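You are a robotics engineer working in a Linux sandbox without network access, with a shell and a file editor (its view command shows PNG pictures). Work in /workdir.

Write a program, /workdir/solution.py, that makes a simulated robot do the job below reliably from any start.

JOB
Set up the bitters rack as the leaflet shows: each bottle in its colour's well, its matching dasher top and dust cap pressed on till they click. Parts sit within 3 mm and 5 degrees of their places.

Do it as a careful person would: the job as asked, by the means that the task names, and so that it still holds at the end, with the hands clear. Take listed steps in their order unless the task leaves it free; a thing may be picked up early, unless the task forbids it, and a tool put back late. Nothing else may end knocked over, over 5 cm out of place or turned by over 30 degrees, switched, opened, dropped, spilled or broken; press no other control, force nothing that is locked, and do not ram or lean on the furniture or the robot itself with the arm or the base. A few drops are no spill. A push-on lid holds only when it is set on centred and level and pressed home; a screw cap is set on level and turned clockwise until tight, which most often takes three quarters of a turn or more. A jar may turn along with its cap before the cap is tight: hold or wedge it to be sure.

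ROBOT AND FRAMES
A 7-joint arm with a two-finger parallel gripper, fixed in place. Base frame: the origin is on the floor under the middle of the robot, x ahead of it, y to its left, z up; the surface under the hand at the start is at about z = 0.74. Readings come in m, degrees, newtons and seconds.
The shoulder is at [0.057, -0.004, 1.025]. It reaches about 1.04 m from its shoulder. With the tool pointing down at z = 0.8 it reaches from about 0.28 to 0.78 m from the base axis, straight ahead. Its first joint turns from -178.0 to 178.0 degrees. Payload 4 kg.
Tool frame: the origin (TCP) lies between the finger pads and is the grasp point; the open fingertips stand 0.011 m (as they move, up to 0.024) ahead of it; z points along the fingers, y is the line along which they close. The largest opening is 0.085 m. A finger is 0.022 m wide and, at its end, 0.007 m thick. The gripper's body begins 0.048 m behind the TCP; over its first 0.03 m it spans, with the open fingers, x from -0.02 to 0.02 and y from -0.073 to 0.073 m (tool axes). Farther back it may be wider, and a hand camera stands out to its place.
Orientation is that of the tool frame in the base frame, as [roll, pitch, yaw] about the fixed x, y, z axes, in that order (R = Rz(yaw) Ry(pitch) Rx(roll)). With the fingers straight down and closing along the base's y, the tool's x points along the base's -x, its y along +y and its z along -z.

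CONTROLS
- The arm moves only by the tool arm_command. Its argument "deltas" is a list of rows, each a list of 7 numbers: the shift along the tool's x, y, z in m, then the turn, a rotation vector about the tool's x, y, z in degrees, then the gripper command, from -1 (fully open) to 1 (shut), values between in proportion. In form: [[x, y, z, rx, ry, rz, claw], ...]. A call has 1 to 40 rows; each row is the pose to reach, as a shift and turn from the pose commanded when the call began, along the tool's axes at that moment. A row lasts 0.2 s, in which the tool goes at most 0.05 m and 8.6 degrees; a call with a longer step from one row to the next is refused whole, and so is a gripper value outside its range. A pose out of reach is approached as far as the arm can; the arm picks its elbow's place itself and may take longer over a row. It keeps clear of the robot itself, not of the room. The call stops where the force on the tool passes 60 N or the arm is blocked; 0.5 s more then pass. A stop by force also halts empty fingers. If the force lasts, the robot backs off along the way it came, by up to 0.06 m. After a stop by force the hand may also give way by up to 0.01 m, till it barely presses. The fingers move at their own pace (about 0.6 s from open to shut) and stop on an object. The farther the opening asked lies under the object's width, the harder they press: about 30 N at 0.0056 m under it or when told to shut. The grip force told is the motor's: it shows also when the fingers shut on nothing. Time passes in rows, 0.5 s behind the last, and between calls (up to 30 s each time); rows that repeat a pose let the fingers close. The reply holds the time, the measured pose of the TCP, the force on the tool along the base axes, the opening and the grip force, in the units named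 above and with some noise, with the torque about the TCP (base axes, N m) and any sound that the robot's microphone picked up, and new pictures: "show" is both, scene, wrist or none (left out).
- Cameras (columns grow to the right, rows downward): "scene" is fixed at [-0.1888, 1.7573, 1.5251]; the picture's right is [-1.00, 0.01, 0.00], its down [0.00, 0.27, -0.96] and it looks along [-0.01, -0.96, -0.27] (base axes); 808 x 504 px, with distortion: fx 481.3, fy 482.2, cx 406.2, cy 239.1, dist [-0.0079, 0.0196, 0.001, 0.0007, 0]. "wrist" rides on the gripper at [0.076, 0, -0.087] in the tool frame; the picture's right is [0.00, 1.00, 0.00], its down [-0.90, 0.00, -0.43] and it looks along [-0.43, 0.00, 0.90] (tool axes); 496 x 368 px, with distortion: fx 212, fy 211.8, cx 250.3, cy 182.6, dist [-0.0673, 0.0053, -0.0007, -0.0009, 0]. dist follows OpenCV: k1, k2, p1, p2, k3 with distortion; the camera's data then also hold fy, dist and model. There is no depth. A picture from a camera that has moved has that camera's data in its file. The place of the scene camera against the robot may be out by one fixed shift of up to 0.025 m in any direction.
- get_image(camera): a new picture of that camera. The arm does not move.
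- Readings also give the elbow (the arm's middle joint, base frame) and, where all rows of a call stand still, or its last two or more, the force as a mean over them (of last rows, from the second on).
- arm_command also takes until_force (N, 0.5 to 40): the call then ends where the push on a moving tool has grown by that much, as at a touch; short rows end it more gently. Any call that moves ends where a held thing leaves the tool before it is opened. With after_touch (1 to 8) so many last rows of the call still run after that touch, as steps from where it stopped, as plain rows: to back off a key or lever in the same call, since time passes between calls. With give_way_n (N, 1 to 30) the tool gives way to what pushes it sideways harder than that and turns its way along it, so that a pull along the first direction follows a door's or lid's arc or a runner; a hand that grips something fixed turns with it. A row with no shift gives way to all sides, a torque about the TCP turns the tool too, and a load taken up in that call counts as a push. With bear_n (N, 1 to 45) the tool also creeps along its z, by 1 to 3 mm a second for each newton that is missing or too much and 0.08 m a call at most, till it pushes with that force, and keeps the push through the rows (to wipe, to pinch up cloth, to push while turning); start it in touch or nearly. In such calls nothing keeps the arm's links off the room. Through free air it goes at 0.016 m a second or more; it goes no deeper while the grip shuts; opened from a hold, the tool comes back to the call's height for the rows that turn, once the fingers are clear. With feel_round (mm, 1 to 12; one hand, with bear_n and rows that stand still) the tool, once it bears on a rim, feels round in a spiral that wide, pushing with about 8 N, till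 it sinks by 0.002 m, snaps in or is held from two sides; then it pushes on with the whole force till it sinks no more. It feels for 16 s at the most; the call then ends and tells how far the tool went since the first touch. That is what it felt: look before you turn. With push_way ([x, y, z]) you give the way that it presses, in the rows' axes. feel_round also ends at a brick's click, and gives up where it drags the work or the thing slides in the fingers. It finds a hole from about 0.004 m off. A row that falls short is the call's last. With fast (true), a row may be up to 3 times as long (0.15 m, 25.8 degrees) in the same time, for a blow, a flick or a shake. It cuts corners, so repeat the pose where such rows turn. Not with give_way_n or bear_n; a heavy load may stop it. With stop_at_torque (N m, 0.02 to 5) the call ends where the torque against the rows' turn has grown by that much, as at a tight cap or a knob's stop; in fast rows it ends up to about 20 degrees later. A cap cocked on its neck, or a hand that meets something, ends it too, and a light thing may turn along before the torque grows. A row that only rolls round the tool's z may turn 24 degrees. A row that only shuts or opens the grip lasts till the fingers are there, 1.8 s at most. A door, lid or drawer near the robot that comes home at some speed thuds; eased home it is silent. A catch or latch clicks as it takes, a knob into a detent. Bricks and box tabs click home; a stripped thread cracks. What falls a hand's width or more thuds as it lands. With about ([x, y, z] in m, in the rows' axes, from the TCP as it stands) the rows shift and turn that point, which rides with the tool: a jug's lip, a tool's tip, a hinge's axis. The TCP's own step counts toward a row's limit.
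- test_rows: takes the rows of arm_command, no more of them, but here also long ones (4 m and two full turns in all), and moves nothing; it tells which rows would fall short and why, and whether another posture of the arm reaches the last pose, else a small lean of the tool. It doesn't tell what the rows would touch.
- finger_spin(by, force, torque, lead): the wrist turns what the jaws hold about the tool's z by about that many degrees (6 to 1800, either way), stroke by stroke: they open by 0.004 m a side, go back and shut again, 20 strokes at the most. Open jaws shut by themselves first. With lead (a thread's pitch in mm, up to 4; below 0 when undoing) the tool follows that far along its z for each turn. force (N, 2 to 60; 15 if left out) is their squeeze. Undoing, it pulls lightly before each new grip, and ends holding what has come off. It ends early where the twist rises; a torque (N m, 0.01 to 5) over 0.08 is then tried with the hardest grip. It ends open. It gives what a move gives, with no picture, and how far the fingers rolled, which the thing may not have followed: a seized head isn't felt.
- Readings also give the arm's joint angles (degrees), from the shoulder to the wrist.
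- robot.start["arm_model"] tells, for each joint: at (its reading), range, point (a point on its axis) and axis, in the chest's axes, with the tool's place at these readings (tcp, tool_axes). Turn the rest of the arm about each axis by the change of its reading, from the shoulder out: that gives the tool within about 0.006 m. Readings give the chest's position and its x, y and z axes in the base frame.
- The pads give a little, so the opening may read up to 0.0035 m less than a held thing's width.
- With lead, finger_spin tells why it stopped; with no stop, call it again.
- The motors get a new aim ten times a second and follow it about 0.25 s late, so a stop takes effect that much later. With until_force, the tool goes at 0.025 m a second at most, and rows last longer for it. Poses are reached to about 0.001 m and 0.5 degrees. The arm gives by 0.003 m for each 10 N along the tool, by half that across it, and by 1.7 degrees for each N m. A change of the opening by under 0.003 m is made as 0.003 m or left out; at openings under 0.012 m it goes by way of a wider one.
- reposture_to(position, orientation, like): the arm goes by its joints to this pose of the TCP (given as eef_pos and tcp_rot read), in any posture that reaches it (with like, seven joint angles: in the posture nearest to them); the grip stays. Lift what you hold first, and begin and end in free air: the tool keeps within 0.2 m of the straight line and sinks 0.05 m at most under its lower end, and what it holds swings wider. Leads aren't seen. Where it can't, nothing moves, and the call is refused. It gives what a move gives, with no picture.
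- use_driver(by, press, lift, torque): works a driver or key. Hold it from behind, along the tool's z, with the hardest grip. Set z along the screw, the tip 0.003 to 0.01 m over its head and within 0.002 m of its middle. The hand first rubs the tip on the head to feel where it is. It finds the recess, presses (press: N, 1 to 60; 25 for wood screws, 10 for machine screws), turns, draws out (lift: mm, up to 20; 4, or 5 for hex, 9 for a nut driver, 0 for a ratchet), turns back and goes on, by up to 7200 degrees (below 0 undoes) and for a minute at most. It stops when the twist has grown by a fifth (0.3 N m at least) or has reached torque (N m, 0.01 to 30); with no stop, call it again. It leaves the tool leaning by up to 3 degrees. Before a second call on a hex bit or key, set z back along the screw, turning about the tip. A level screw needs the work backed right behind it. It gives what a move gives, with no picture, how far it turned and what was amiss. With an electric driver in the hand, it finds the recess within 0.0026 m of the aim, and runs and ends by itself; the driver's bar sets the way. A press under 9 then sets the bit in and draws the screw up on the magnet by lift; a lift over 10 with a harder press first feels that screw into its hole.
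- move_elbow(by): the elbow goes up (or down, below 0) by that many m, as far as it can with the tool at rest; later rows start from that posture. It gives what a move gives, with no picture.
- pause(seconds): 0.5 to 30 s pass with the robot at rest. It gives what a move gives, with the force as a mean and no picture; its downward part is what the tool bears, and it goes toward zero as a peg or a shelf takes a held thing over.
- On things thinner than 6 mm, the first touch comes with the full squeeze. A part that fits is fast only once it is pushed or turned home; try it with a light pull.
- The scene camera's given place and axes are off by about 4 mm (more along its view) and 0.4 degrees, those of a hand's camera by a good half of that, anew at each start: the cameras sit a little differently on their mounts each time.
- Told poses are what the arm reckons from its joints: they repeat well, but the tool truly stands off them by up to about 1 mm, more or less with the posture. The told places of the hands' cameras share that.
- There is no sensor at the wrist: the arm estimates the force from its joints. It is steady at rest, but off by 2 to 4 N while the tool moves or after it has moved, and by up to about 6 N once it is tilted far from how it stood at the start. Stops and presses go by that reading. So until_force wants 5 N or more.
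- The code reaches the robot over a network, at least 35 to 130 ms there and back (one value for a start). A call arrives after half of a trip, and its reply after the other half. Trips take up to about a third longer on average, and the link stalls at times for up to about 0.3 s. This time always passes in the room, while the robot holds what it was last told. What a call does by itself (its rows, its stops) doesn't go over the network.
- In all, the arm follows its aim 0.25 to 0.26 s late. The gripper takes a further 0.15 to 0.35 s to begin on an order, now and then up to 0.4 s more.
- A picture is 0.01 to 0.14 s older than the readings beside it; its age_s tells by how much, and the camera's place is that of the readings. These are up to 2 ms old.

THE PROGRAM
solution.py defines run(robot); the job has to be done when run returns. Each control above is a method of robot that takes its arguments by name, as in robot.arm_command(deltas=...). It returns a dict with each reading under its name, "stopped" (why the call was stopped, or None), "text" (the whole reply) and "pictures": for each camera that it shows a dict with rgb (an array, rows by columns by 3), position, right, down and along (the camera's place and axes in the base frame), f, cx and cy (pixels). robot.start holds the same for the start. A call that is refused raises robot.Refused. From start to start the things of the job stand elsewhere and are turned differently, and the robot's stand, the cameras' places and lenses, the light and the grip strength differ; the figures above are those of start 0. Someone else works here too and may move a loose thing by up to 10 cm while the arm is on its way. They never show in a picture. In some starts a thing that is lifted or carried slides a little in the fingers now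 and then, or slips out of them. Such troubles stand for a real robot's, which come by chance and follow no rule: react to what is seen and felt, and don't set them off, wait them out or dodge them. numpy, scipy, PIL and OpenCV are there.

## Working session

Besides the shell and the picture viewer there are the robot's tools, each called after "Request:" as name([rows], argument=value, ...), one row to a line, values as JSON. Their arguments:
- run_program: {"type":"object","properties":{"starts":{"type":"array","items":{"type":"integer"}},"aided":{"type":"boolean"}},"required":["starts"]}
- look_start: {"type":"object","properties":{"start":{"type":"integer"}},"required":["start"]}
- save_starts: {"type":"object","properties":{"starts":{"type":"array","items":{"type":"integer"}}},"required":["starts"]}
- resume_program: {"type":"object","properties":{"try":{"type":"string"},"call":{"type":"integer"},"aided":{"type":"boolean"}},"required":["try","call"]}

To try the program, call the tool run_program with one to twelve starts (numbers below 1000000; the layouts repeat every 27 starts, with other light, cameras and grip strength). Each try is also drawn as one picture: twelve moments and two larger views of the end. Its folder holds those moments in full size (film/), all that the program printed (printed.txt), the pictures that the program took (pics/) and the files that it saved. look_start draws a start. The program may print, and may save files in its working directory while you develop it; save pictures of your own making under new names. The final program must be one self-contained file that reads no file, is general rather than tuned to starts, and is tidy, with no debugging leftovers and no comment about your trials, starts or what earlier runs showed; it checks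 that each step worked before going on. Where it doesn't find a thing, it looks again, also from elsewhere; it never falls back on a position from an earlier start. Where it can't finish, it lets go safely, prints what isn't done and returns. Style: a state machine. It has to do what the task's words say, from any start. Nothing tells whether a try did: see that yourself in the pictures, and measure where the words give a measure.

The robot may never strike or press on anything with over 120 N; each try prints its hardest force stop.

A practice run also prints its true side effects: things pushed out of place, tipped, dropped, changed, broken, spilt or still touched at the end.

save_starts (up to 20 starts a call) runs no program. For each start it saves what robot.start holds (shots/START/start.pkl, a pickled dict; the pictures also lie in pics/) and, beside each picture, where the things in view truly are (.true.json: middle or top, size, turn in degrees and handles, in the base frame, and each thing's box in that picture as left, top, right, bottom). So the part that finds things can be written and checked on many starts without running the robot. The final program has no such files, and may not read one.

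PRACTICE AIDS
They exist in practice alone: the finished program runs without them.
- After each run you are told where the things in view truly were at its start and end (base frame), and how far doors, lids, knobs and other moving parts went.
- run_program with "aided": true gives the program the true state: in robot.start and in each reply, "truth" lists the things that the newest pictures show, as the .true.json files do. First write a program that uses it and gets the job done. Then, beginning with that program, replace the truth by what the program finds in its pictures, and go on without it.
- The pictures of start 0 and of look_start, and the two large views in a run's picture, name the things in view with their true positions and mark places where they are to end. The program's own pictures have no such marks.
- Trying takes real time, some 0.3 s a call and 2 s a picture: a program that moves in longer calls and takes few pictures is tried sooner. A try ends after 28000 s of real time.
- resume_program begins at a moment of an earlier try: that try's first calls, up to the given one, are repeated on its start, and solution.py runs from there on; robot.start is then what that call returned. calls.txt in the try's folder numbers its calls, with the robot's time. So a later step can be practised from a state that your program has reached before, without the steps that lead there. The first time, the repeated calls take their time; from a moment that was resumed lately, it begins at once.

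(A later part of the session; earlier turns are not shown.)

```bash
cd /workdir; cat src/d_world.py
```

```text
# ---------------------------------------------------------------------------- the table's things

TABLE_Z = 0.74
WELL_FLOOR_Z = 0.75


def box_distance(local, half):
    over = np.abs(local) - half
    return np.linalg.norm(np.maximum(over, 0), axis=-1) + np.minimum(over.max(-1), 0)


class Tray:
    """A box with a row of four round holes. Its frame lies on its top, with x toward its back."""

    def __init__(self, depth, length, height, material, pitch, hole_radius, hole_x):
        self.half = np.array([depth, length, height]) / 2
        self.height, self.material, self.extent = height, material, np.linalg.norm(self.half * [1, 1, 2])
        self.holes = np.array([[hole_x, k * pitch, 0] for k in (-1.5, -0.5, 0.5, 1.5)])
        corners = self.half * [[-1, -1, 0], [-1, 1, 0], [1, 1, 0], [1, -1, 0]]
        sides = [segment(a, b, int(np.linalg.norm(b - a) / 0.008))
                 for a, b in zip(corners, np.roll(corners, -1, 0))]
        self.border, along = joined(sides)
        self.outward = np.cross(UP, along)
        rings = [circle(hole, hole_radius, int(900 * hole_radius) + 6) for hole in self.holes]
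        self.curves = joined(sides + rings)

    def sketch(self, view, p, R, material, hidden=None):
        facing = np.sum(self.outward * ((view.eye - p) @ R - self.border), axis=1) > 0
        beside = self.border + 0.005 * self.outward - np.outer(facing, self.height * UP)
        probes = np.vstack([self.border - 0.005 * self.outward, beside])
        inside = np.arange(len(probes)) < len(beside)
        return sketch(view, p, R, *self.curves, material, probes, inside, hidden)

    def pattern(self, x, y):
        """Where its material and where the table show from above."""
        outside = np.maximum(np.abs(x) - self.half[0], np.abs(y) - self.half[1])
        return outside < 0, (outside > 0) & (outside < 0.025)

    def distance(self, local):
        return box_distance(local + self.half[2] * UP, self.half)


class Leaflet:
    """A board that leans back. Its frame lies in the middle of its lower edge."""
    height, material, extent = 0.0, "white", 0.4
    half = np.array([0.0965, 0.21, 0.1325])
    rise = np.array([0.186, 0, 0.265])

    def __init__(self):
        ends = self.half * [[0, -1, 0], [0, 1, 0]]
        self.curves = joined([segment(*ends, 40)] + [segment(end, end + self.rise, 15) for end in ends])
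        self.probes = np.vstack([segment(*ends, 40)[0] + shift for shift in (0.025 * self.rise, [-0.012, 0, 0])])

    def sketch(self, view, p, R, material, hidden=None):
        return sketch(view, p, R, *self.curves, material, self.probes, np.arange(80) < 40, hidden)

    def pattern(self, x, y):
        along, end = np.abs(y) < self.half[1], np.abs(np.abs(y) - self.half[1] - 0.03) < 0.03
        return along & (x > 0) & (x < 0.04), (along & (x < 0) & (x > -0.03)) | (end & (np.abs(x) < 0.03))

    def distance(self, local):
        face = local @ unit(self.rise[::-1] * [-1, 0, 1]) - 0.004
        return np.maximum(box_distance(local - self.half * [1, 0, 1], self.half), face)


RACK = Tray(0.080, 0.305, 0.040, "brown", pitch=0.074, hole_radius=0.0247, hole_x=0.0)
BLOCK = Tray(0.110, 0.200, 0.022, "white", pitch=0.048, hole_radius=0.0084, hole_x=0.025)
LEAFLET = Leaflet()


class Mosaic:
    """The views laid together on a level plane."""
    cell = 0.005

    def __init__(self, views, z):
        x, y = np.meshgrid(np.arange(-0.4, 1.2, self.cell), np.arange(-1.1, 1.1, self.cell), indexing="ij")
        self.points = np.stack([x, y, np.full_like(x, z)], -1)
        self.views = [(view, view.project(self.points)) for view in views]
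        self.count = sum(sample(view.open, pixels) for view, pixels in self.views) + 1e-3

    def layer(self, material):
        total = sum(sample(view.maps[material] * view.open, pixels) for view, pixels in self.views)
        return np.float32(total / self.count)

    def match(self, model):
        """The pose at which a model's pattern fits best, with its back away from the robot."""
        own, wood = self.layer(model.material), self.layer("wood")
        span = np.arange(-56, 57) * self.cell
        offsets = np.stack(np.meshgrid(span, span, [0], indexing="ij"), -1)[:, :, 0]
        found = []
        for yaw in range(-180, 180, 5):
            local = offsets @ turn(2, yaw)
            inside, around = (np.float32(m / m.sum()) for m in model.pattern(local[..., 0], local[..., 1]))
            score = cv2.filter2D(own - wood, -1, inside) + cv2.filter2D(wood - own, -1, around)
            score[self.points @ heading(yaw) <= 0] = 0
            best = np.unravel_index(score.argmax(), score.shape)
            found.append((score[best], yaw, self.points[best]))
        score, yaw, p = max(found, key=lambda match: match[0])
        return score, p, turn(2, yaw)


def find_fixture(model, views):
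    score, p, R = Mosaic(views, TABLE_Z + model.height).match(model)
    if score < 0.9:
        return None
    return refine(model, views, p, R, level_freedoms(0.008, 2.0), model.material, passes=(1, 0.5, 0.2))


def pad_sketch(views):
    """The edges of the open finger pads, which stand still in all views."""
    blend = copy.copy(views[0])
    blend.edges = np.mean([view.edges for view in views], axis=0)
    x, tip, rear = 0.00975, 0.0088, -0.0262
    curves = []
    for side in (-1, 1):
        face, seam, back = side * (blend.opening / 2 + np.array([-0.0001, 0.0027, 0.0077]))
        curves += [segment([x, face, tip], [x, back, tip], 10), segment([x, face, tip], [-x, face, tip], 12),
                   segment([-x, face, tip], [-x, face, rear], 16), segment([x, seam, tip], [x, seam, rear], 14),
                   segment([x, back, tip], [x, back, rear], 14), segment([x, seam, rear], [x, back, rear], 8)]
    edges, tangents = np.float32(joined(curves))
    return Sketch(blend, edges, tangents, np.full(len(edges), 1 / len(edges)), "wood", edges[:1], np.zeros(1), None)


def calibrate(views, trays):
    """The shift and turn of the camera on its mount at which the pads and the trays fit all views."""
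    scale = np.repeat([0.002, 0.25], 3)
    moves = level_freedoms(0.002, 0.3)
    pads = pad_sketch(views)
    sketches = [[s for s in (model.sketch(view, fit.p, fit.R, model.material) for view in views) if s]
                for model, fit in trays]

    def pad_score(x):
        return pads.terms(np.zeros(3), np.eye(3), mounted(x * scale))[:, 0]

    def score(x):
        at, axes = mounted(x[:, :6] * scale)
        total = 4 * pad_score(x[:, :6]) - 0.004 * np.sum(x[:, :6] ** 2, axis=1)
        for i, (_, fit) in enumerate(trays):
            pose = displaced(fit.p, fit.R, x[:, 6 + 3 * i:9 + 3 * i] @ moves)
            for s in sketches[i]:
                camera = s.view.tool_p + at @ s.view.tool_R.T, s.view.tool_R @ axes
                total += s.seen[0] * s.terms(*pose, camera)[:, 0]
        return total

    shift = climb(lambda x: pad_score(np.c_[x, 0 * x]), np.zeros(3), np.full(3, 1.5), count=3000)
    start = np.r_[shift, np.zeros(3 + 3 * len(trays))]
    spread = np.r_[0.25, 0.25, 0.25, np.ones(len(start) - 3)]
    return climb(score, start, spread, rounds=20, count=240)[:6] * scale


@dataclass(eq=False)
class Part:
    shape: Shape
    colour: str
    base: "Part" = None  # what it belongs on; None for a bottle
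    p: np.ndarray = None  # None while its place is unknown
    R: np.ndarray = None
    trace: np.ndarray = None  # where it was before it went missing
    done: bool = False
    setbacks: int = 0
    searches: int = 0

    def __str__(self):
        return f"{self.colour} {self.shape.name}"

    @property
    def axis(self):
        return self.R[:, 2]

    @property
    def middle(self):
        return self.p + self.shape.coloured.mean() * self.axis

    def lose(self, trace):
        self.p, self.trace, self.done, self.searches = None, trace, False, 0
        self.setbacks += 1


SEATS = {TOP: 0.134, CAP: 0.006}  # how far a part's origin lies above its base's
USUAL_SCORE = {BOTTLE: 0.8, TOP: 0.65, CAP: 0.8}


class World:
    """What is known to stand on the table."""

    def __init__(self):
        self.fixtures = {}
        self.wells = {}
        self.table = np.zeros((0, 3))
        self.bare = np.zeros((0, 3))
        self.parts = []
        for colour in COLOURS:
            base = None
            for shape in (BOTTLE, TOP, CAP):
                base = Part(shape, colour, base)
                self.parts.append(base)

    def stack(self, colour):
        return [part for part in self.parts if part.colour == colour]

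    def home(self, part):
        """Where a part's origin belongs."""
        if part.base:
            return part.base.p + SEATS[part.shape] * UP
        rack = self.fixtures[RACK]
        return np.r_[(rack.p + rack.R @ RACK.holes[self.wells[part.colour]])[:2], WELL_FLOOR_Z]

    def has_home(self, part):
        return part.base.done if part.base else bool(self.wells)

    def is_home(self, part):
        if part.p is None or not self.has_home(part):
            return False
        return np.linalg.norm(part.p - self.home(part)) < 0.005 and angle_between(part.axis, UP) < 6

    def is_blocked(self, part):
        """Tells whether something else is in the way down to a part's home."""
        column = self.home(part) + np.arange(0, 0.1, 0.01)[:, None] * UP
        return self.distance(column, [RACK, part, part.base]).min() < part.shape.girth + 0.002

    def solids(self, without=()):
        fixtures = [(model, fit.p, fit.R) for model, fit in self.fixtures.items() if model not in without]
        return fixtures + [(part.shape, part.p, part.R) for part in self.parts
                           if part.p is not None and part not in without]

    def distance(self, points, without=(), within=0.06):
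        """From each point to the nearest thing; the table itself does not count."""
        flat = points.reshape(-1, 3)
        nearest = np.full(len(flat), within)
        for model, p, R in self.solids(without):
            offset = flat - p
            near = np.einsum("ij,ij->i", offset, offset) < (model.extent + within) ** 2
            nearest[near] = np.minimum(nearest[near], model.distance(offset[near] @ R))
        return nearest.reshape(points.shape[:-1])

    def shade(self, *without):
        """A test of which points other things hide from an eye."""
        def hidden(points, eye):
            steps = np.r_[0.004:0.05:0.006, 0.05:0.2:0.012]
            walk = points[:, None] + steps[:, None] * unit(eye - points)[:, None]
            return (self.distance(walk, without, within=0.005) < 0).any(1)
        return hidden

    def refit(self, model, views):
        old = self.fixtures[model]
        fit = refine(model, views, old.p, old.R, level_freedoms(0.0015, 0.3), model.material,
                     self.shade(model), pull=0.002)
        if fit.edges > 0.15:
            self.fixtures[model] = fit

    def map_table(self, views):
        """Notes where the table lies, and where it is bare for a hand's width all round."""
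        mosaic = Mosaic(views, TABLE_Z)
        wood, grid = mosaic.layer("wood"), np.s_[::4, ::4]
        self.table = mosaic.points[grid][cv2.blur(wood, (9, 9))[grid] > 0.5]
        self.bare = mosaic.points[grid][cv2.erode(cv2.blur(wood, (9, 9)), np.ones((23, 23)))[grid] > 0.5]

    def read_labels(self, views):
        """Gives each colour the well that has a label of that colour in front of it."""
        rack = self.fixtures[RACK]
        patch = np.array([[0, y, z] for y in np.linspace(-0.025, 0.025, 9) for z in (-0.012, -0.02, -0.028)])
        votes = np.zeros((4, 4))
        for side in (-1, 1):
            for i, hole in enumerate(RACK.holes):
                points = (patch + hole + [side * RACK.half[0], 0, 0]) @ rack.R.T + rack.p
                for view in views:
                    facing = max(0, side * unit(view.eye - points[0]) @ rack.R[:, 0])
                    votes[:, i] += [facing * sample(view.maps[colour] * view.open, view.project(points)).mean()
                                    for colour in COLOURS]
        rows, wells = linear_sum_assignment(votes, maximize=True)
        if np.sort(votes[rows, wells])[1] > 0.15:
            self.wells = dict(zip(COLOURS, wells))

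    def floor(self, p):
        """The height of the level surface under a point."""
        for tray in (RACK, BLOCK):
            if tray in self.fixtures:
                fit = self.fixtures[tray]
                local = (p - fit.p) @ fit.R
                if tray is RACK and np.hypot(*(local - tray.holes)[:, :2].T).min() < 0.015:
                    return WELL_FLOOR_Z
                if np.all(np.abs(local[:2]) < tray.half[:2]):
                    return TABLE_Z + tray.height
        return TABLE_Z

    def explains(self, part, eye, ray):
        """Tells whether a patch of the part's colour belongs to some other known thing."""
        walk = eye + np.linspace(0, 1, 150)[:, None] * ray * (TABLE_Z - eye[2]) / ray[2]
        for other in self.stack(part.colour):
            if other is not part and other.p is not None:
                if other.shape.distance((walk - other.p) @ other.R).min() < 0.002:
                    return True
        leaflet = self.fixtures.get(LEAFLET)
        return leaflet is not None and LEAFLET.distance((walk - leaflet.p) @ leaflet.R).min() < 0

    @staticmethod
    def shown(part, points, view):
        """How much of a part's colour a view shows where it would be, were its middle at these points."""
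        near = 0.9 * part.shape.girth * unit((view.eye - points) * [1, 1, 0])
        probes = np.stack([points, points + near, points + near - 0.3 * np.ptp(part.shape.coloured) * UP])
        return sample(view.maps[part.colour] * view.open, view.project(probes)).max(0)

    def places(self, part, views):
        """Points over the table at which the views agree on the part's colour, the likeliest first."""
        shape, found = part.shape, []
        full = 2 * shape.girth * max(np.ptp(shape.coloured), 1.6 * shape.girth)
        levels = (TABLE_Z, WELL_FLOOR_Z, TABLE_Z + BLOCK.height, TABLE_Z + RACK.height)
        for view in views:
            for ray, area in view.spots(part.colour):
                if ray[2] > -0.2 or self.explains(part, view.eye, ray):
                    continue
                for level, (_, height) in itertools.product(levels, shape.rests[:2]):
                    depth = (level + height - view.eye[2]) / ray[2]
                    point = view.eye + depth * ray
                    if (0.06 < area * depth ** 2 / np.linalg.norm(ray) / full < 1.8 and self.floor(point) == level
                            and np.any(np.linalg.norm(self.table - point, axis=1) < 0.12)
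                            and (shape is BOTTLE or self.distance(point, [part]) > 0.003)):
                        found.append(point)
        if not found:
            return []
        points, hidden = np.array(found), self.shade(part)
        seen = np.array([view.sees(points) & ~hidden(points, view.eye) for view in views])
        shown = np.array([self.shown(part, points, view) for view in views])
        agreement = (shown * seen).sum(0) / (seen.sum(0) + 0.5)
        chosen = []
        for i in np.argsort(-agreement):
            if agreement[i] > max(0.2, 0.4 * agreement.max()):
                if all(np.linalg.norm(points[i] - p) > 1.5 * shape.girth for p in chosen):
                    chosen.append(points[i])
        return chosen[:4]

    def polish(self, part, views, p, R, shift=0.002):
        """Fits a resting part from a pose that is nearly right."""
        moves = level_freedoms(shift, None if R[2, 2] > 0.99 else 3)
        return refine(part.shape, views, p, R, moves, part.colour, self.shade(part))

    def fit_at(self, part, point, views):
        """The resting pose near a point that fits the views best."""
        def quality(view):
            return (0.1 + self.shown(part, point[None], view)[0]) / np.linalg.norm(view.eye - point)

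        shape, views, fits = part.shape, sorted(views, key=quality, reverse=True)[:3], []
        for rise, height in shape.rests:
            middle = np.r_[point[:2], self.floor(point) + height]
            for yaw in [0] if rise == 90 else range(0, 360, 20):
                R = turn(2, yaw) @ turn(1, 90 - rise)
                fits.append(refine(shape, views[:2], middle - shape.coloured.mean() * R[:, 2], R,
                                   level_freedoms(0.3 * shape.girth, None if rise == 90 else 7), part.colour,
                                   pivot=middle, passes=(1.0,), rounds=6 if rise == 90 else 3))
            if len(fits) == 1 and fits[0].score > 0.72:
                break
        fits.sort(key=lambda fit: -fit.score)
        return max((self.polish(part, views, fit.p, fit.R) for fit in fits[:4]), key=lambda fit: fit.score)

    def candidates(self, part, views):
        """The poses at which the views may show a missing part, its home among them."""
        fits = [self.fit_at(part, point, views) for point in self.places(part, views)]
        if self.has_home(part):
            fit = self.polish(part, views, self.home(part), np.eye(3))
            if np.linalg.norm(fit.p - self.home(part)) < 0.0035 and fit.edges > 0.45:
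                fits.append(fit)
        return [fit for fit in fits if fit.good]

    def find(self, views, sure=False):
        """Looks all over the views for the missing parts; of two that claim one place, the likelier gets it."""
        for shapes in ([BOTTLE], [TOP, CAP]):
            claims = [(fit.score - USUAL_SCORE[part.shape], part, fit)
                      for part in self.parts if part.p is None and part.shape in shapes
                      for fit in self.candidates(part, views)
                      if not sure or fit.score > 0.85 * USUAL_SCORE[part.shape]]
            for _, part, fit in sorted(claims, key=lambda claim: -claim[0]):
                middle = fit.p + part.shape.coloured.mean() * fit.R[:, 2]
                if part.p is None and self.distance(middle, [RACK, part.base]) > 0.002:
                    part.p, part.R = fit.p, fit.R

    def observe(self, part, view):
        """Measures a loose part anew, near where it was; tells whether it is still there."""
        fits = [self.polish(part, [view], part.p, part.R)]
        if not self.is_home(part):
            fits.append(self.fit_at(part, part.middle, [view]))
        fit = max(fits, key=lambda fit: fit.score)
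        if fit.tracked:
            part.p, part.R = fit.p, fit.R
        return fit.tracked

    def missing_from(self, view):
        """The parts whose places the view shows to be empty."""
        gone = []
        for part in self.parts:
            if part.p is not None and np.linalg.norm(part.middle - view.eye) < 0.45:
                drawn = part.shape.sketch(view, part.p, part.R, part.colour, self.shade(part))
                if (drawn and drawn.seen.min() > 0.6 and drawn.terms(part.p[None], part.R[None])[0, 1] < 0.1
                        and not self.polish(part, [view], part.p, part.R).tracked):
                    gone.append(part)
        return gone
```

```bash
cd /workdir; cat src/e_plan.py
```

```text
# ---------------------------------------------------------------------------- planning

@dataclass
class Hold:
    """A place at which the fingers can take a part, from all sides."""
    heights: tuple  # the lowest that a finger may go, and the highest that the contact may lie
    width: float
    bite: float  # from the contact to the fingertips
    spare: float  # how much of the bite may be given up to keep the fingertips off the table
    leans: tuple = (0, 130)  # between the fingers and the part's axis
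    cost: float = 0.0
    final: bool = True  # whether the part can go home while it is held so
    endwise: bool = False  # whether the fingers close along the part's axis


@dataclass
class Handling:
    depth: float  # how far the part goes into its place
    hover: float  # the gap at which the camera sees both the part and its place
    force: float  # the push with which it is put in
    lean: float  # the best angle between the fingers and the part's axis
    ranging: tuple  # by how much a picture overrates its distance in the hand, and the doubt in that
    wobble: float  # the least turn in the hand that a picture tells for sure, in degrees
    trust: float  # the weight of a picture of its place, taken while it hovers
    holds: list
    crown: float = None  # the height of the face on which it is pressed home
    straddle: float = None  # the opening with which it is pressed


HANDLING = {
    BOTTLE: Handling(0.030, 0.020, 16.0, 0, (-0.0007, 0.0015), 2.0, 1.0, [
        Hold((0.104, 0.122), 0.0236, 0.012, 0.0, (0, 50)),
        Hold((0.068, 0.068), 0.0468, 0.016, 0.008, (60, 120))]),
    TOP: Handling(0.016, 0.040, 7.0, 70, (0.002, 0.004), 3.0, 0.3, [
        Hold((-0.005, 0.007), 0.026, 0.009, 0.004, (50, 130)),
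        Hold((-0.007, -0.007), 0.026, 0.008, 0.004, (50, 130), 2.5, final=False),
        Hold((0.0, 0.0), 0.012, -0.0082, 0.0, cost=1.5, final=False, endwise=True),
        Hold((-0.025, -0.025), 0.015, 0.005, 0.003, (50, 130), 3.0, final=False),
        Hold((0.025, 0.025), 0.008, 0.007, 0.003, (50, 130), 3.0, final=False)], crown=0.006, straddle=0.0136),
    CAP: Handling(0.024, 0.025, 7.0, 0, (0.003, 0.004), 4.5, 0.8, [
        Hold((0.009, 0.021), 0.016, 0.008, 0.005),
        Hold((0.015, 0.015), 0.030, 0.007, 0.004, cost=4.0, final=False, endwise=True)], crown=0.030, straddle=0.0)}
GAPS = ((0.012, 0.0), (0.007, 0.2), (0.004, 0.6), (0.0025, 1.2))  # between a finger and the part, with its cost
STAND_OFF = 0.04  # the last stretch to a part is straight down
YAWS = turn(2, np.arange(0, 360, 15))
SPINS = np.vstack([YAWS, turn(2, [-7, 7, 173, 187])])


@dataclass
class Plan:
    """How a part is to be held, and where and how turned it is to be put down."""
    part: Part
    hold: Hold
    contact: np.ndarray  # between the pads, in the part's frame
    grip_p: np.ndarray  # the tool's pose in the part's frame
    grip_R: np.ndarray
    cost: float
    opening: float = FULL_OPENING
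    release: float = FULL_OPENING
    q: np.ndarray = None
    spot: np.ndarray = None  # a place on the table; None when the part goes home
    goal_R: np.ndarray = None
    source: tuple = None  # the part's pose before it was taken

    def tool_at(self, p, R):
        return p + R @ self.grip_p, R @ self.grip_R

    def part_at(self, tool_p, tool_R):
        R = tool_R @ self.grip_R.T
        return tool_p - R @ self.grip_p, R

    def regrip(self, tool_p, tool_R, p, R):
        self.grip_p, self.grip_R = (tool_p - p) @ R, R.T @ tool_R


def grips(shape, hold):
    """All the ways to take a part at one of its holds, in the part's frame."""
    low, high = hold.heights
    ways = []
    if hold.endwise:
        for side, shift in itertools.product((-90, 90), (-0.005, 0, 0.005)):
            ways.append((low, turn(0, side) @ turn(1, 90), shift, 100 * abs(shift)))
    for lean in range(-130, 131, 10):
        if not hold.endwise and hold.leans[0] <= abs(lean) <= hold.leans[1]:
            corner = hold.bite * max(np.cos(np.radians(lean)), 0) + 0.011 * abs(np.sin(np.radians(lean)))
            cost = abs(abs(lean) - HANDLING[shape].lean) / 30 + max(0, -lean) / 60
            ways.append((min(low + corner, high), tool_frame(0, lean), 0.0, cost))
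    for height, frame, shift, cost in ways:
        p = height * UP + frame @ [shift, 0, hold.bite - fingertip_reach(hold.width)]
        if shape.distance(hand_body(hold.width + 0.002)[0] @ frame.T + p).min() >= 0:
            yield from ((height * UP, spin @ p, spin @ frame, cost + hold.cost) for spin in SPINS)


class Planner:
    """Chooses grips, places and routes that the arm can reach without touching anything."""

    def __init__(self, kin, world):
        self.kin, self.world = kin, world

    def level(self):
        """A height that clears all parts, wherever someone may have moved them."""
        tops = [part.p[2] + part.shape.high for part in self.world.parts if part.p is not None]
        return max([TABLE_Z + BOTTLE.high] + tops) + 0.025

    def above(self, p, R, rise):
        """The tool's place that much higher, drawn toward the shoulder as far as its reach needs."""
        p = p + rise * UP
        wrist = p - self.kin.hand * R[..., 2] - self.kin.shoulder
        span = 0.975 * (self.kin.upper + self.kin.fore)
        excess = np.hypot(wrist[..., 0], wrist[..., 1]) - np.sqrt(np.maximum(span ** 2 - wrist[..., 2] ** 2, 0))
        return p - np.maximum(excess, 0)[..., None] * unit(wrist * [1, 1, 0])

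    @staticmethod
    def height(p, R, opening):
        """The highest level surface that the hand clears at each pose."""
        points, room = hand_body(opening)
        return (p[:, 2:] + R[:, 2] @ points.T - room).min(1)

    def hand_room(self, p, R, opening, without=()):
        points, room = hand_body(opening)
        return (self.world.distance(p[:, None] + points @ transposed(R), without, within=0.03) - room).min(1)

    def arm_room(self, q):
        tcp, R, elbow, wrist = self.kin.forward(q)
        links = np.concatenate([np.linspace(elbow, wrist, 8), np.linspace(wrist, tcp - 0.13 * R[..., 2], 6)])
        return np.minimum(self.world.distance(links, within=0.1), links[..., 2] - TABLE_Z).min(0) - 0.055

    def rate(self, p, R, rise, width, without):
        """For tool poses: the cost of working there and rising from there, the opening, and the joints."""
        column = np.stack([p, p + STAND_OFF * UP, self.above(p, R, max(rise, STAND_OFF))])
        q, slack = self.kin.inverse(column, np.stack([R] * 3))
        floor = self.height(p, R, width) - TABLE_Z
        able = np.flatnonzero((slack.min(0) > 3) & (np.ptp(q, axis=0).max(1) < 70) & (floor > 0.001))
        cost, opening = np.full(len(p), np.inf), np.zeros(len(p))
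        if len(able):
            p, R, between = p[able], R[able], column[1:, able].mean(0)
            overhead = np.minimum(self.hand_room(between, R, width + 0.02, without), self.arm_room(q[0, able]))
            strain = ramp(slack.min(0), 15, 3) + 2 * ramp(np.abs(q[..., 5]).min(0), 22, 5)
            for gap, price in GAPS:
                wide = min(width + 2 * gap, FULL_OPENING)
                room = np.minimum(self.hand_room(p, R, wide, without), overhead)
                trial = np.where(room > 0.0012, price + strain[able] + 2 * ramp(room, 0.012, 0.001), np.inf)
                opening[able] = np.where(trial < cost[able], wide, opening[able])
                cost[able] = np.minimum(trial, cost[able])
        return cost, opening, q[0]

    def own(self, part):
        """The things that the fingers may come close to when they take a part."""
        return [part, part.base] if self.world.is_home(part) else [part]

    def picks(self, part):
        """The grips with which a part can be taken where it is, the best first."""
        found = []
        rise = self.level() - part.shape.surface(part.p, part.R)[:, 2].min()
        for hold in HANDLING[part.shape].holds:
            plans = [Plan(part, hold, *grip) for grip in grips(part.shape, hold)]
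            p, R = map(np.array, zip(*[plan.tool_at(part.p, part.R) for plan in plans]))
            sunk = np.maximum(self.world.floor(part.middle) + 0.0015 - self.height(p, R, hold.width), 0)
            down = -R[:, 2, 2]
            back = sunk / np.maximum(down, 0.1)
            level = np.abs(R[:, 2, 1]) < (0.45 if hold.endwise else 0.3)
            fit = np.flatnonzero(level & (down > 0.2) & (back <= hold.spare))
            rates = self.rate((p - back[:, None] * R[..., 2])[fit], R[fit], rise, hold.width, self.own(part))
            for i, cost, opening, q in zip(fit, *rates):
                if np.isfinite(cost):
                    plan = plans[i]
                    cost += plan.cost + 200 * back[i] + (3 * (1 - down[i]) if hold.endwise else 0)
                    found.append(replace(plan, grip_p=plan.grip_p - back[i] * plan.grip_R[:, 2],
                                         cost=cost, opening=opening, q=q))
        return sorted(found, key=lambda plan: plan.cost)

    def finish(self, plan, goal, frames):
        """Completes a plan with the best of several turns of the part at a goal; None if none will do."""
        part = plan.part
        p, R = plan.tool_at(goal, frames)
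        rise = self.level() - part.shape.surface(goal, frames[0])[:, 2].min()
        own = [part] if plan.spot is not None else [part, part.base]
        cost, opening, q = self.rate(p, R, rise, plan.hold.width, own)
        cost += np.abs(q - plan.q).max(1) / 150
        best = cost.argmin()
        if np.isfinite(cost[best]):
            return replace(plan, cost=plan.cost + cost[best], goal_R=frames[best], release=opening[best])
        return None

    def homeward(self, plan, upright=np.eye(3)):
        if not plan.hold.final:
            return None
        return self.finish(replace(plan, spot=None), self.world.home(plan.part), YAWS @ upright)

    def aside(self, plan, resting):
        """Completes a plan with a free spot on the table, where the part lies as it does in `resting`."""
        bare, shape = self.world.bare, plan.part.shape
        free = self.world.distance(bare + 0.013 * UP, [plan.part], within=0.11)
        awkward = np.abs(np.linalg.norm(bare - self.kin.shoulder * [1, 1, 0] - TABLE_Z * UP, axis=1) - 0.47)
        price = 4 * awkward - 10 * free + 0.5 * np.linalg.norm(bare - self.kin.forward(plan.q)[0], axis=1)
        for spot in bare[np.argsort(price)[:30:4]]:
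            spot = spot - shape.surface(np.zeros(3), resting)[:, 2].min() * UP
            done = self.finish(replace(plan, spot=spot), spot, YAWS @ resting)
            if done:
                return done
        return None

    def plan_home(self, picks):
        """The best way from where a part is straight to its home."""
        best, hopeless = None, set()
        for plan in picks:
            if best and plan.cost > best.cost - 0.3:
                break
            lean = (plan.hold.width, *plan.grip_R[2].round(3))
            if lean not in hopeless:
                done = self.homeward(plan)
                if done is None:
                    hopeless.add(lean)
                elif best is None or done.cost < best.cost:
                    best = done
        return best

    def plan_aside(self, part):
        """The best way to a spot from which the part is easy to take."""
        plans = (self.aside(plan, part.R) for plan in self.picks(part)[:6])
        return next((plan for plan in plans if plan), None)

    def plan(self, part):
        direct = self.plan_home(self.picks(part))
        detour = None if direct and direct.cost < 4 else self.plan_aside(part)
        if detour:
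            detour.cost += 3
        return min((plan for plan in (direct, detour) if plan), key=lambda plan: plan.cost, default=None)

    def hemmed_in(self, part):
        """Tells whether a part will be out of the fingers' reach once the bottles stand in the rack."""
        rack = self.world.fixtures[RACK]
        if RACK.distance((part.p - rack.p) @ rack.R) > 0.08:
            return False
        later = copy.copy(self.world)
        later.parts = [replace(other, p=later.home(other), R=np.eye(3)) if other.shape is BOTTLE else other
                       for other in later.parts]
        return not any(plan.hold.final and plan.cost < 4 for plan in Planner(self.kin, later).picks(part))

    def next_move(self, due):
        """The best plan for one of the parts that are due, or for one that has to go aside first."""
        world = self.world
        loose = [part for part in world.parts if part.p is not None and not part.done and part.setbacks < 4]
        if due[0].shape is BOTTLE:
            for part in loose:
                if part.shape is not BOTTLE and self.hemmed_in(part) and (plan := self.plan_aside(part)):
                    return plan
        plans = [plan for part in due if not world.is_blocked(part) and (plan := self.plan(part))]
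        if plans:
            return min(plans, key=lambda plan: plan.cost + plan.part.setbacks)
        for part in loose:
            needed = [p for other in due if other is not part for p in (other.p, world.home(other))]
            if any(np.linalg.norm(part.middle - p) < 0.1 for p in needed) and (plan := self.plan_aside(part)):
                return plan
        return None

    def still_free(self, plan, p, R):
        """Tells whether a grasp that was planned at a pose holds for the part's newest pose."""
        now_p, now_R = plan.tool_at(plan.part.p, plan.part.R)
        if np.linalg.norm(now_p - p) > 0.012 or np.linalg.norm(rotation_vector(R.T @ now_R)) > 12:
            return False
        return self.hand_room(now_p[None], now_R[None], plan.opening, self.own(plan.part))[0] > 0

    def route(self, start, end, load):
        """Joint angles on the way between two postures, over the parts and clear of the leaflet."""
        routes = []
        for lift, bend in ((0, 0), (0, -8), (-10, 5), (0, -16), (-20, 15), (-10, -12), (-30, 25), (0, -30)):
            via = (start + end) / 2
            via += [0, lift, 0, bend, 0, -(lift + bend) * np.cos(np.radians(via[4])), 0]
            via = np.clip(via, self.kin.low + 2, self.kin.high - 2)
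            path = np.vstack([np.linspace(start, via, 12, endpoint=False), np.linspace(via, end, 13)])
            p, R = self.kin.forward(path)[:2]
            low = lowest_point(p, R, load)
            sag = low.min() - min(self.level(), low[0], low[-1]) + 0.008
            room = min(self.world.distance(p[:, None] + load @ transposed(R)).min(), self.arm_room(path).min())
            routes.append((min(sag, room - 0.012, 0), path))
            if routes[-1][0] == 0:
                break
        return max(routes, key=lambda route: route[0])[1]

    def stretch(self, path):
        """How many steps of a joint path lie in line for the joints, and nearly so for the tool."""
        for steps in range(len(path) - 1, 1, -1):
            q = path[:steps + 1]
            p = self.kin.forward(q)[0]
            bow = np.linalg.norm(p - np.linspace(p[0], p[-1], len(p)), axis=1).max()
            kink = np.abs(q - np.linspace(q[0], q[-1], len(q))).max()
            if bow < 0.16 and kink < 1 and p[:, 2].min() > min(p[0, 2], p[-1, 2]) - 0.035:
                return steps
        return 1
```

```bash
cd /workdir; cat src/f_job.py
```

```text
# ---------------------------------------------------------------------------- the job

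MOST_SETBACKS = 8
MOST_SEARCHES = 2
MOST_REFUSALS = 3
TOUCH, BUMP = 7.0, 15.0  # newtons
PUSHES = (24.0, 38.0)
PROBES = np.vstack([np.zeros(3), 0.002 * heading([0, 180, 60, 240, 120, 300])])  # round a home, if the rim is met


class State(Enum):
    SURVEY = auto()
    CHOOSE = auto()
    SEARCH = auto()
    APPROACH = auto()
    GRASP = auto()
    CARRY = auto()
    ALIGN = auto()
    INSERT = auto()
    RELEASE = auto()
    PRESS = auto()
    VERIFY = auto()
    SET_DOWN = auto()
    RECOVER = auto()
    INSPECT = auto()
    FINISH = auto()
    DONE = auto()


class Job:
    """The state machine. Each state is a method of the same name that returns the next state."""

    def __init__(self, robot):
        self.arm, self.world = Arm(robot), World()
        self.planner = Planner(self.arm.kin, self.world)
        self.cast = self.correction = self.plan = None
        self.refusals = self.inspections = 0

    def run(self):
        state = State.SURVEY
        while state is not State.DONE:
            state = self.step(state)

    def step(self, state):
        try:
            return getattr(self, state.name.lower())()
        except Slip:
            self.arm.holding = False
            return State.RECOVER
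        except self.arm.robot.Refused as refusal:
            print(f"The robot refused an order: {refusal}")
            self.refusals += 1
            if self.refusals > MOST_REFUSALS:
                return State.DONE if state is State.FINISH else State.FINISH
            return State.SET_DOWN if self.arm.holding else State.CHOOSE if self.world.wells else State.SURVEY

    # ------------------------------------------------------------------------ looking and moving

    def shoot(self):
        arm = self.arm
        arm.stay(show="wrist")
        return arm.reply["pictures"]["wrist"], arm.p, arm.R, arm.width

    def view(self, shot):
        return View(shot, self.cast, self.correction)

    def look(self):
        view = self.view(self.shoot())
        if self.arm.holding:
            view.cover(self.plan.part.shape.surface(*self.held_pose()))
        return view

    def vantage(self, azimuth, radius):
        """A tool pose for looking down at the table; close to the robot the camera looks back a little."""
        foot = self.arm.kin.shoulder * [1, 1, 0]
        lean = np.interp(radius, [0.36, 0.56], [12, 30])
        return foot + radius * heading(azimuth) + (TABLE_Z + 0.29) * UP, tool_frame(azimuth, lean)

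    def azimuth(self, p):
        return bearing(p - self.arm.kin.shoulder)

    def sweep(self, azimuths, radius):
        """Takes pictures along an arc round the shoulder, from its nearer end on."""
        azimuths = sorted(azimuths, reverse=bool(self.azimuth(self.arm.p) > np.mean(azimuths)))
        self.travel(*self.vantage(azimuths[0], radius))
        shots = []
        for azimuth in azimuths:
            self.arm.line(*self.vantage(azimuth, radius))
            shots.append(self.shoot())
        return shots

    def held_pose(self):
        return self.plan.part_at(self.arm.p, self.arm.R)

    def load(self):
        """Points on the hand and on what it holds, in the tool frame."""
        points = hand_body(self.plan.hold.width if self.arm.holding else self.arm.opening)[0]
        if self.arm.holding:
            points = np.vstack([points, self.plan.part.shape.surface(*self.plan.part_at(np.zeros(3), np.eye(3)))])
        return points

    def gripping(self):
        hold = self.plan.hold
        return (hold.width - 0.0045 if hold.final else 0.004) < self.arm.width < hold.width + 0.0045

    def aloft(self, p, R):
        """The place above a tool pose at which the hand and its load clear all parts."""
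        return self.planner.above(p, R, max(self.planner.level() - lowest_point(p, R, self.load()), 0))

    def rise(self):
        arm = self.arm
        high = self.aloft(arm.p, arm.R)
        if high[2] - arm.p[2] > STAND_OFF and np.hypot(*(high - arm.p)[:2]) > 0.003:
            arm.line(arm.p + STAND_OFF * UP, pace=0.02, rest=0)
        if high[2] - arm.p[2] > 0.003:
            arm.line(high, pace=0.025)

    def travel(self, p, R):
        """Goes through the free air over the parts to a place above a pose; tells whether it got there."""
        arm = self.arm
        self.rise()
        p = self.aloft(p, R)
        q = arm.kin.inverse(p, R)[0]
        path = self.planner.route(arm.q, q, self.load()) if np.abs(q - arm.q).max() > 25 else []
        while len(path) > 1:
            most = self.planner.stretch(path)
            choices = np.unique(np.clip([most + 3, most, 2 * most // 3, most // 3], 1, len(path) - 1))
            steps = next((n for n in sorted(choices, key=lambda n: (n > most, -n)) if arm.swing(path[n])), None)
            if steps is None:
                steps = 1
                arm.line(*arm.kin.forward(path[1])[:2])
            path = path[steps:]
        arm.line(p, R, pace=0.03)
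        return np.linalg.norm(arm.p - p) < 0.01

    def lower(self, p, R=None, force=TOUCH):
        """Goes to a pose slowly, until something is touched; returns how far above it the tool is."""
        self.arm.line(p, R, pace=0.005, until_force=force)
        return self.arm.p[2] - p[2]

    def descend(self, p, R):
        """Goes down through what should be free air; tells whether it was."""
        self.lower(p, R, BUMP)
        return not self.arm.stopped

    def let_go(self, opening):
        self.arm.holding = False
        self.arm.grip(opening)

    def notice(self, view):
        """Gives up the places of parts that the view shows to be gone; tells whether there were any."""
        gone = self.world.missing_from(view)
        for part in gone:
            self.lose(part, part.p)
        return bool(gone)

    def lose(self, part, trace):
        """Marks a part as missing, with all that sat on it."""
        for other in self.world.parts:
            if other.base is part and other.done:
                self.lose(other, trace)
        part.lose(trace)

    # ------------------------------------------------------------------------ finding things

    def survey(self):
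        """Finds the rack, the other fixtures and the parts, and how the camera sits on the hand."""
        world = self.world
        self.arm.grip(FULL_OPENING)
        shots, self.correction, covered = [], np.zeros(6), []
        for azimuths in (range(-66, 45, 22), (66, 88, 110), (-88, -110, -132)):
            shots += self.sweep(azimuths, 0.56)
            covered += azimuths
            self.cast = colour_cast([shot[0] for shot in shots])
            rack = find_fixture(RACK, [self.view(shot) for shot in shots])
            if rack:
                break
        else:
            return State.FINISH
        around = self.azimuth(rack.p) + np.array([-44, -22, 0, 22, 44])
        beyond = [azimuth for azimuth in around if not min(covered) - 12 < azimuth < max(covered) + 12]
        shots += self.sweep(beyond, 0.56) if beyond else []
        shots += self.sweep(around, 0.37)
        views = [self.view(shot) for shot in shots]
        world.fixtures = {model: fit for model in (RACK, BLOCK, LEAFLET) if (fit := find_fixture(model, views))}
        world.fixtures.setdefault(RACK, rack)
        trays = [(model, fit) for model, fit in world.fixtures.items() if model is not LEAFLET]
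        self.correction = calibrate(views, trays)
        for view in views:
            view.mount(self.correction)
        for model in world.fixtures:
            world.refit(model, views)
        world.map_table(views)
        world.read_labels(views)
        if not world.wells:
            world.read_labels([self.view(shot) for shot in self.sweep(around, 0.46)])
        world.find(views)
        return State.CHOOSE if world.wells else State.FINISH

    def search(self):
        """Looks for a missing part: from where the hand is, round its last place, then all over."""
        world, part = self.world, self.sought()
        part.searches += 1
        self.rise()
        self.arm.grip(FULL_OPENING)
        centre = self.azimuth(world.fixtures[RACK].p)
        arcs = [(centre + np.arange(-55, 56, 22), radius) for radius in (0.48, 0.64, 0.37)]
        if part.trace is not None:
            radius = np.clip(np.hypot(*(part.trace - self.arm.kin.shoulder)[:2]) - 0.06, 0.4, 0.66)
            arcs.insert(0, (self.azimuth(part.trace) + np.array([-12, 12]), radius))
        seen = []
        for arc in [None] + arcs:
            views = [self.view(shot) for shot in self.sweep(*arc)] if arc else [self.look()]
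            for view in views:
                self.notice(view)
            world.find(views, sure=True)
            if part.p is not None:
                return State.CHOOSE
            seen += views
        world.find(seen)
        return State.CHOOSE

    def due(self):
        """The parts of the leaflet's first step that is not finished and not given up."""
        for shape in (BOTTLE, TOP, CAP):
            parts = [part for part in self.world.parts if part.shape is shape and not part.done
                     and self.world.has_home(part) and part.setbacks < MOST_SETBACKS
                     and (part.p is not None or part.searches < MOST_SEARCHES)]
            if parts:
                return parts
        return []

    def sought(self):
        """A missing part that is to be looked for now."""
        fresh = [part for part in self.world.parts
                 if part.p is None and part.searches == 0 and part.setbacks < MOST_SETBACKS]
        due = self.due()
        return next(iter(fresh or (due if all(part.p is None for part in due) else [])), None)

    def choose(self):
        """Picks the next move: a part to its home, or a part out of the way."""
        if self.sought():
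            return State.SEARCH
        due = [part for part in self.due() if part.p is not None]
        if not due:
            return State.INSPECT
        self.plan = self.planner.next_move(due)
        if self.plan is None:
            for part in due:
                part.setbacks += 2
                self.lose(part, part.p)
            return State.CHOOSE
        self.arm.clicked = False
        return State.APPROACH

    # ------------------------------------------------------------------------ taking a part

    def approach(self):
        """Goes over the part in two steps, and measures it after each."""
        arm, plan, part = self.arm, self.plan, self.plan.part
        self.rise()
        arm.grip(plan.opening)
        for move, gap in ((self.travel, 0.0), (self.descend, STAND_OFF)):
            p, R = plan.tool_at(part.p, part.R)
            arrived = move(p + gap * UP, R)
            view = self.look()
            if arrived and not self.world.observe(part, view):
                self.lose(part, part.p)
            if self.notice(view) or part.p is None:
                return State.CHOOSE
            if not arrived or not self.planner.still_free(plan, p, R):
                part.setbacks += 1
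                return State.CHOOSE
        if self.world.is_home(part) and plan.spot is None:
            return State.PRESS if part.base else State.VERIFY
        return State.GRASP

    def grasp(self):
        """Goes down round the part and shuts the fingers."""
        arm, plan, part = self.arm, self.plan, self.plan.part
        p, R = plan.tool_at(part.p, part.R)
        arm.line(p + STAND_OFF * UP, R, pace=0.02, rest=0)
        if self.lower(p, R) > 0.004:
            return State.RECOVER
        if arm.stopped:
            arm.line(arm.p + 0.001 * UP)
        arm.grip(0.0)
        if not self.gripping():
            return State.RECOVER
        off = (part.p + part.R @ plan.contact - arm.p) @ arm.R[:, 1]
        plan.regrip(arm.p, arm.R, part.p - off * arm.R[:, 1], part.R)
        arm.holding, plan.source, part.p = True, (part.p, part.R), None
        return State.CARRY

    def recover(self):
        """After a failed grasp or a slip: opens the hand and has the part looked for."""
        self.let_go(self.plan.opening)
        self.lose(self.plan.part, self.arm.p)
        self.arm.pause(1.5)
        return State.CHOOSE

    # ------------------------------------------------------------------------ putting it in

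    def hover(self):
        """Where the held part's origin waits. A leaning hand keeps a cap back, so that it hides no collar."""
        plan, handling = self.plan, HANDLING[self.plan.part.shape]
        back = -plan.goal_R @ plan.grip_R[:, 2]
        way = back / back[2] if plan.part.shape is CAP and back[2] > 0.7 else UP
        return self.world.home(plan.part) + (handling.depth + handling.hover) * way

    def carry(self):
        plan = self.plan
        there = self.travel(*plan.tool_at(self.hover() if plan.spot is None else plan.spot, plan.goal_R))
        return State.ALIGN if there and plan.spot is None else State.SET_DOWN

    def measure_grip(self, view):
        """Finds how the part lies between the fingers; tells whether it could.

        A picture tells little about the distance along its line of sight. So the fit is weighed
        against what the grasp told, and against the ways in which the part can have slid down.
        """
        arm, plan, part = self.arm, self.plan, self.plan.part
        p, R = self.held_pose()
        contact, (x, y, z) = p + R @ plan.contact, arm.R.T
        fits = []
        for slip in (1, 4):
            moves = freedoms([0.0015 * slip * x, 0.0004 * y, 0.0015 * slip * z],
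                             [2.0 * slip * y, 0.5 * np.cross(y, R[:, 2])])
            fits.append(refine(part.shape, [view], p, R, moves, part.colour, pivot=contact,
                               pull=0.004, passes=(1.0, 0.6, 0.2)))
        fit = fits[1] if fits[1].edges > fits[0].edges + 0.07 else fits[0]
        if not fit.tracked:
            return False
        sight, (bias, doubt) = unit(contact - view.eye), HANDLING[part.shape].ranging
        moved = fit.p + fit.R @ plan.contact - contact - bias * sight
        slide = max(np.linalg.norm(np.cross(moved, sight)), abs(moved @ sight) - 2 * doubt)
        ways = np.array([UP, R @ plan.source[1].T @ UP])
        prior = 0.0005 ** 2 * np.eye(3) + slide ** 2 * ways.T @ ways
        noise = 0.0005 ** 2 * np.eye(3) + doubt ** 2 * np.outer(sight, sight)
        contact = contact + prior @ np.linalg.solve(prior + noise, moved)
        if angle_between(fit.R[:, 2], R[:, 2]) > HANDLING[part.shape].wobble:
            R = fit.R
        plan.regrip(arm.p, arm.R, contact - R @ plan.contact, R)
        return True

    def measure_home(self, view):
        """Measures the well or the part that the held one goes onto; tells whether it may be there."""
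        part = self.plan.part
        view.cover(part.shape.surface(*self.held_pose()))
        if part.base is None:
            self.world.refit(RACK, [view])
            return True
        base = part.base
        fit = refine(base.shape, [view], base.p, np.eye(3), level_freedoms(0.001), base.colour,
                     self.world.shade(base), pull=0.01)
        if fit.edges > 0.25:
            base.p = base.p + HANDLING[part.shape].trust * (fit.p - base.p)
        return fit.edges > 0.25 or fit.hidden

    def align(self):
        """Brings the part upright over its home, by what the camera shows of both."""
        arm, plan = self.arm, self.plan
        for _ in range(3):
            if not self.descend(*plan.tool_at(self.hover(), plan.goal_R)):
                return State.SET_DOWN
            view = self.view(self.shoot())
            if not self.gripping() or not self.measure_grip(view):
                return State.SET_DOWN
            if not self.measure_home(view):
                self.lose(plan.part.base, plan.part.base.p)
                return State.SET_DOWN
            p, R = self.held_pose()
            plan.goal_R = frame_along(UP, R[:, 0])
            if angle_between(R[:, 2], UP) > 8:
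                self.plan = self.planner.homeward(replace(plan, q=arm.q), plan.goal_R) or plan
                return State.SET_DOWN if self.plan is plan else State.CARRY
            if np.linalg.norm(p - self.hover()) < 0.004 and angle_between(R[:, 2], UP) < 4:
                break
        return State.INSERT

    def insert(self):
        """Lowers the part into its home until it rests; where it lands on the rim, tries close by."""
        arm, plan, handling = self.arm, self.plan, HANDLING[self.plan.part.shape]
        home, ahead = self.world.home(plan.part), turn(2, bearing(arm.R @ -CAMERA_AT))
        for probe in PROBES:
            p, R = plan.tool_at(home + ahead @ probe, plan.goal_R)
            if not self.descend(p + (handling.depth + 0.008) * UP, R):
                break
            short = self.lower(p - 0.008 * UP, R, handling.force) - 0.008
            if short < 0.4 * handling.depth:
                return State.RELEASE
            arm.line(arm.p + max(handling.depth + 0.008 - short, 0.004) * UP, pace=0.01, rest=0)
        return State.SET_DOWN

    def release(self):
        part = self.plan.part
        self.let_go(self.plan.release)
        part.p, part.R = self.world.home(part), np.eye(3)
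        return State.PRESS if part.base else State.VERIFY

    def press(self):
        """Presses a top or a cap down with the fingertips, till it clicks or bears a firm push."""
        arm, part = self.arm, self.plan.part
        handling, down = HANDLING[part.shape], -UP @ arm.R
        tip = fingertip_reach(handling.straddle)
        touch = [0.01 * down[0], 0, tip] if down[2] > 0.75 else [0.011 * np.sign(down[0]), 0, tip - 0.003]
        p = self.world.home(part) + handling.crown * UP - arm.R @ touch
        arm.line(p + 0.012 * UP, pace=0.012)
        arm.grip(handling.straddle)
        for force in PUSHES:
            short = self.lower(p - 0.04 * UP, force=force) - 0.04
            if arm.clicked:
                break
        arm.line(p + 0.012 * UP, pace=0.012)
        arm.grip(self.plan.release)
        if arm.clicked or abs(short) < 0.003:
            return State.VERIFY
        self.lose(part, part.p)
        return State.CHOOSE

    def verify(self):
        """Checks by a picture that the part sits in its home."""
        part = self.plan.part
        self.arm.line(self.plan.tool_at(part.p, self.plan.goal_R)[0] + STAND_OFF * UP, pace=0.015)
        fit = self.world.polish(part, [self.look()], part.p, part.R, shift=0.001)
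        part.p = fit.p
        part.done = fit.edges > 0.25 and self.world.is_home(part)
        if not part.done:
            self.lose(part, part.p)
        return State.CHOOSE

    def set_down(self):
        """Puts the held part on a free spot of the table, or else back, to be taken anew."""
        arm, part = self.arm, self.plan.part
        part.setbacks += 1
        if self.plan.spot is None:
            p, R = self.plan.source
            self.plan = (self.planner.aside(replace(self.plan, q=arm.q), R)
                         or replace(self.plan, spot=p, goal_R=R, release=self.plan.opening))
        p, R = self.plan.tool_at(self.plan.spot, self.plan.goal_R)
        if self.travel(p, R) and self.descend(p + 0.02 * UP, R):
            self.lower(p - 0.01 * UP, R)
        middle = self.plan.spot + part.shape.coloured.mean() * self.plan.goal_R[:, 2]
        self.let_go(self.plan.release)
        arm.line(arm.p + STAND_OFF * UP, pace=0.015)
        fit = self.world.fit_at(part, middle, [self.look()])
        if fit.tracked:
            part.p, part.R = fit.p, fit.R
        else:
            self.lose(part, middle)
        return State.CHOOSE

    # ------------------------------------------------------------------------ the end

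    def inspect(self):
        """Looks the rack over from the front, and goes back to work if something is amiss."""
        rack = self.world.fixtures[RACK]
        self.inspections += 1
        radius = max(np.hypot(*(rack.p - self.arm.kin.shoulder)[:2]) - 0.12, 0.4)
        shots = self.sweep(self.azimuth(rack.p) + np.array([-8, 8]), radius)
        amiss = [self.notice(self.view(shot)) for shot in shots]
        return State.CHOOSE if any(amiss) and self.inspections < 3 else State.FINISH

    def finish(self):
        """Leaves the hand empty and clear, and tells what is not done."""
        left = [str(part) for part in self.world.parts if not part.done]
        print("Not done: " + ", ".join(left) if left else "The rack is set up.")
        if self.arm.holding:
            self.lower(self.arm.p - (lowest_point(self.arm.p, self.arm.R, self.load()) - TABLE_Z) * UP)
            self.let_go(self.plan.opening)
        self.rise()
        return State.DONE


def run(robot):
    Job(robot).run()
```

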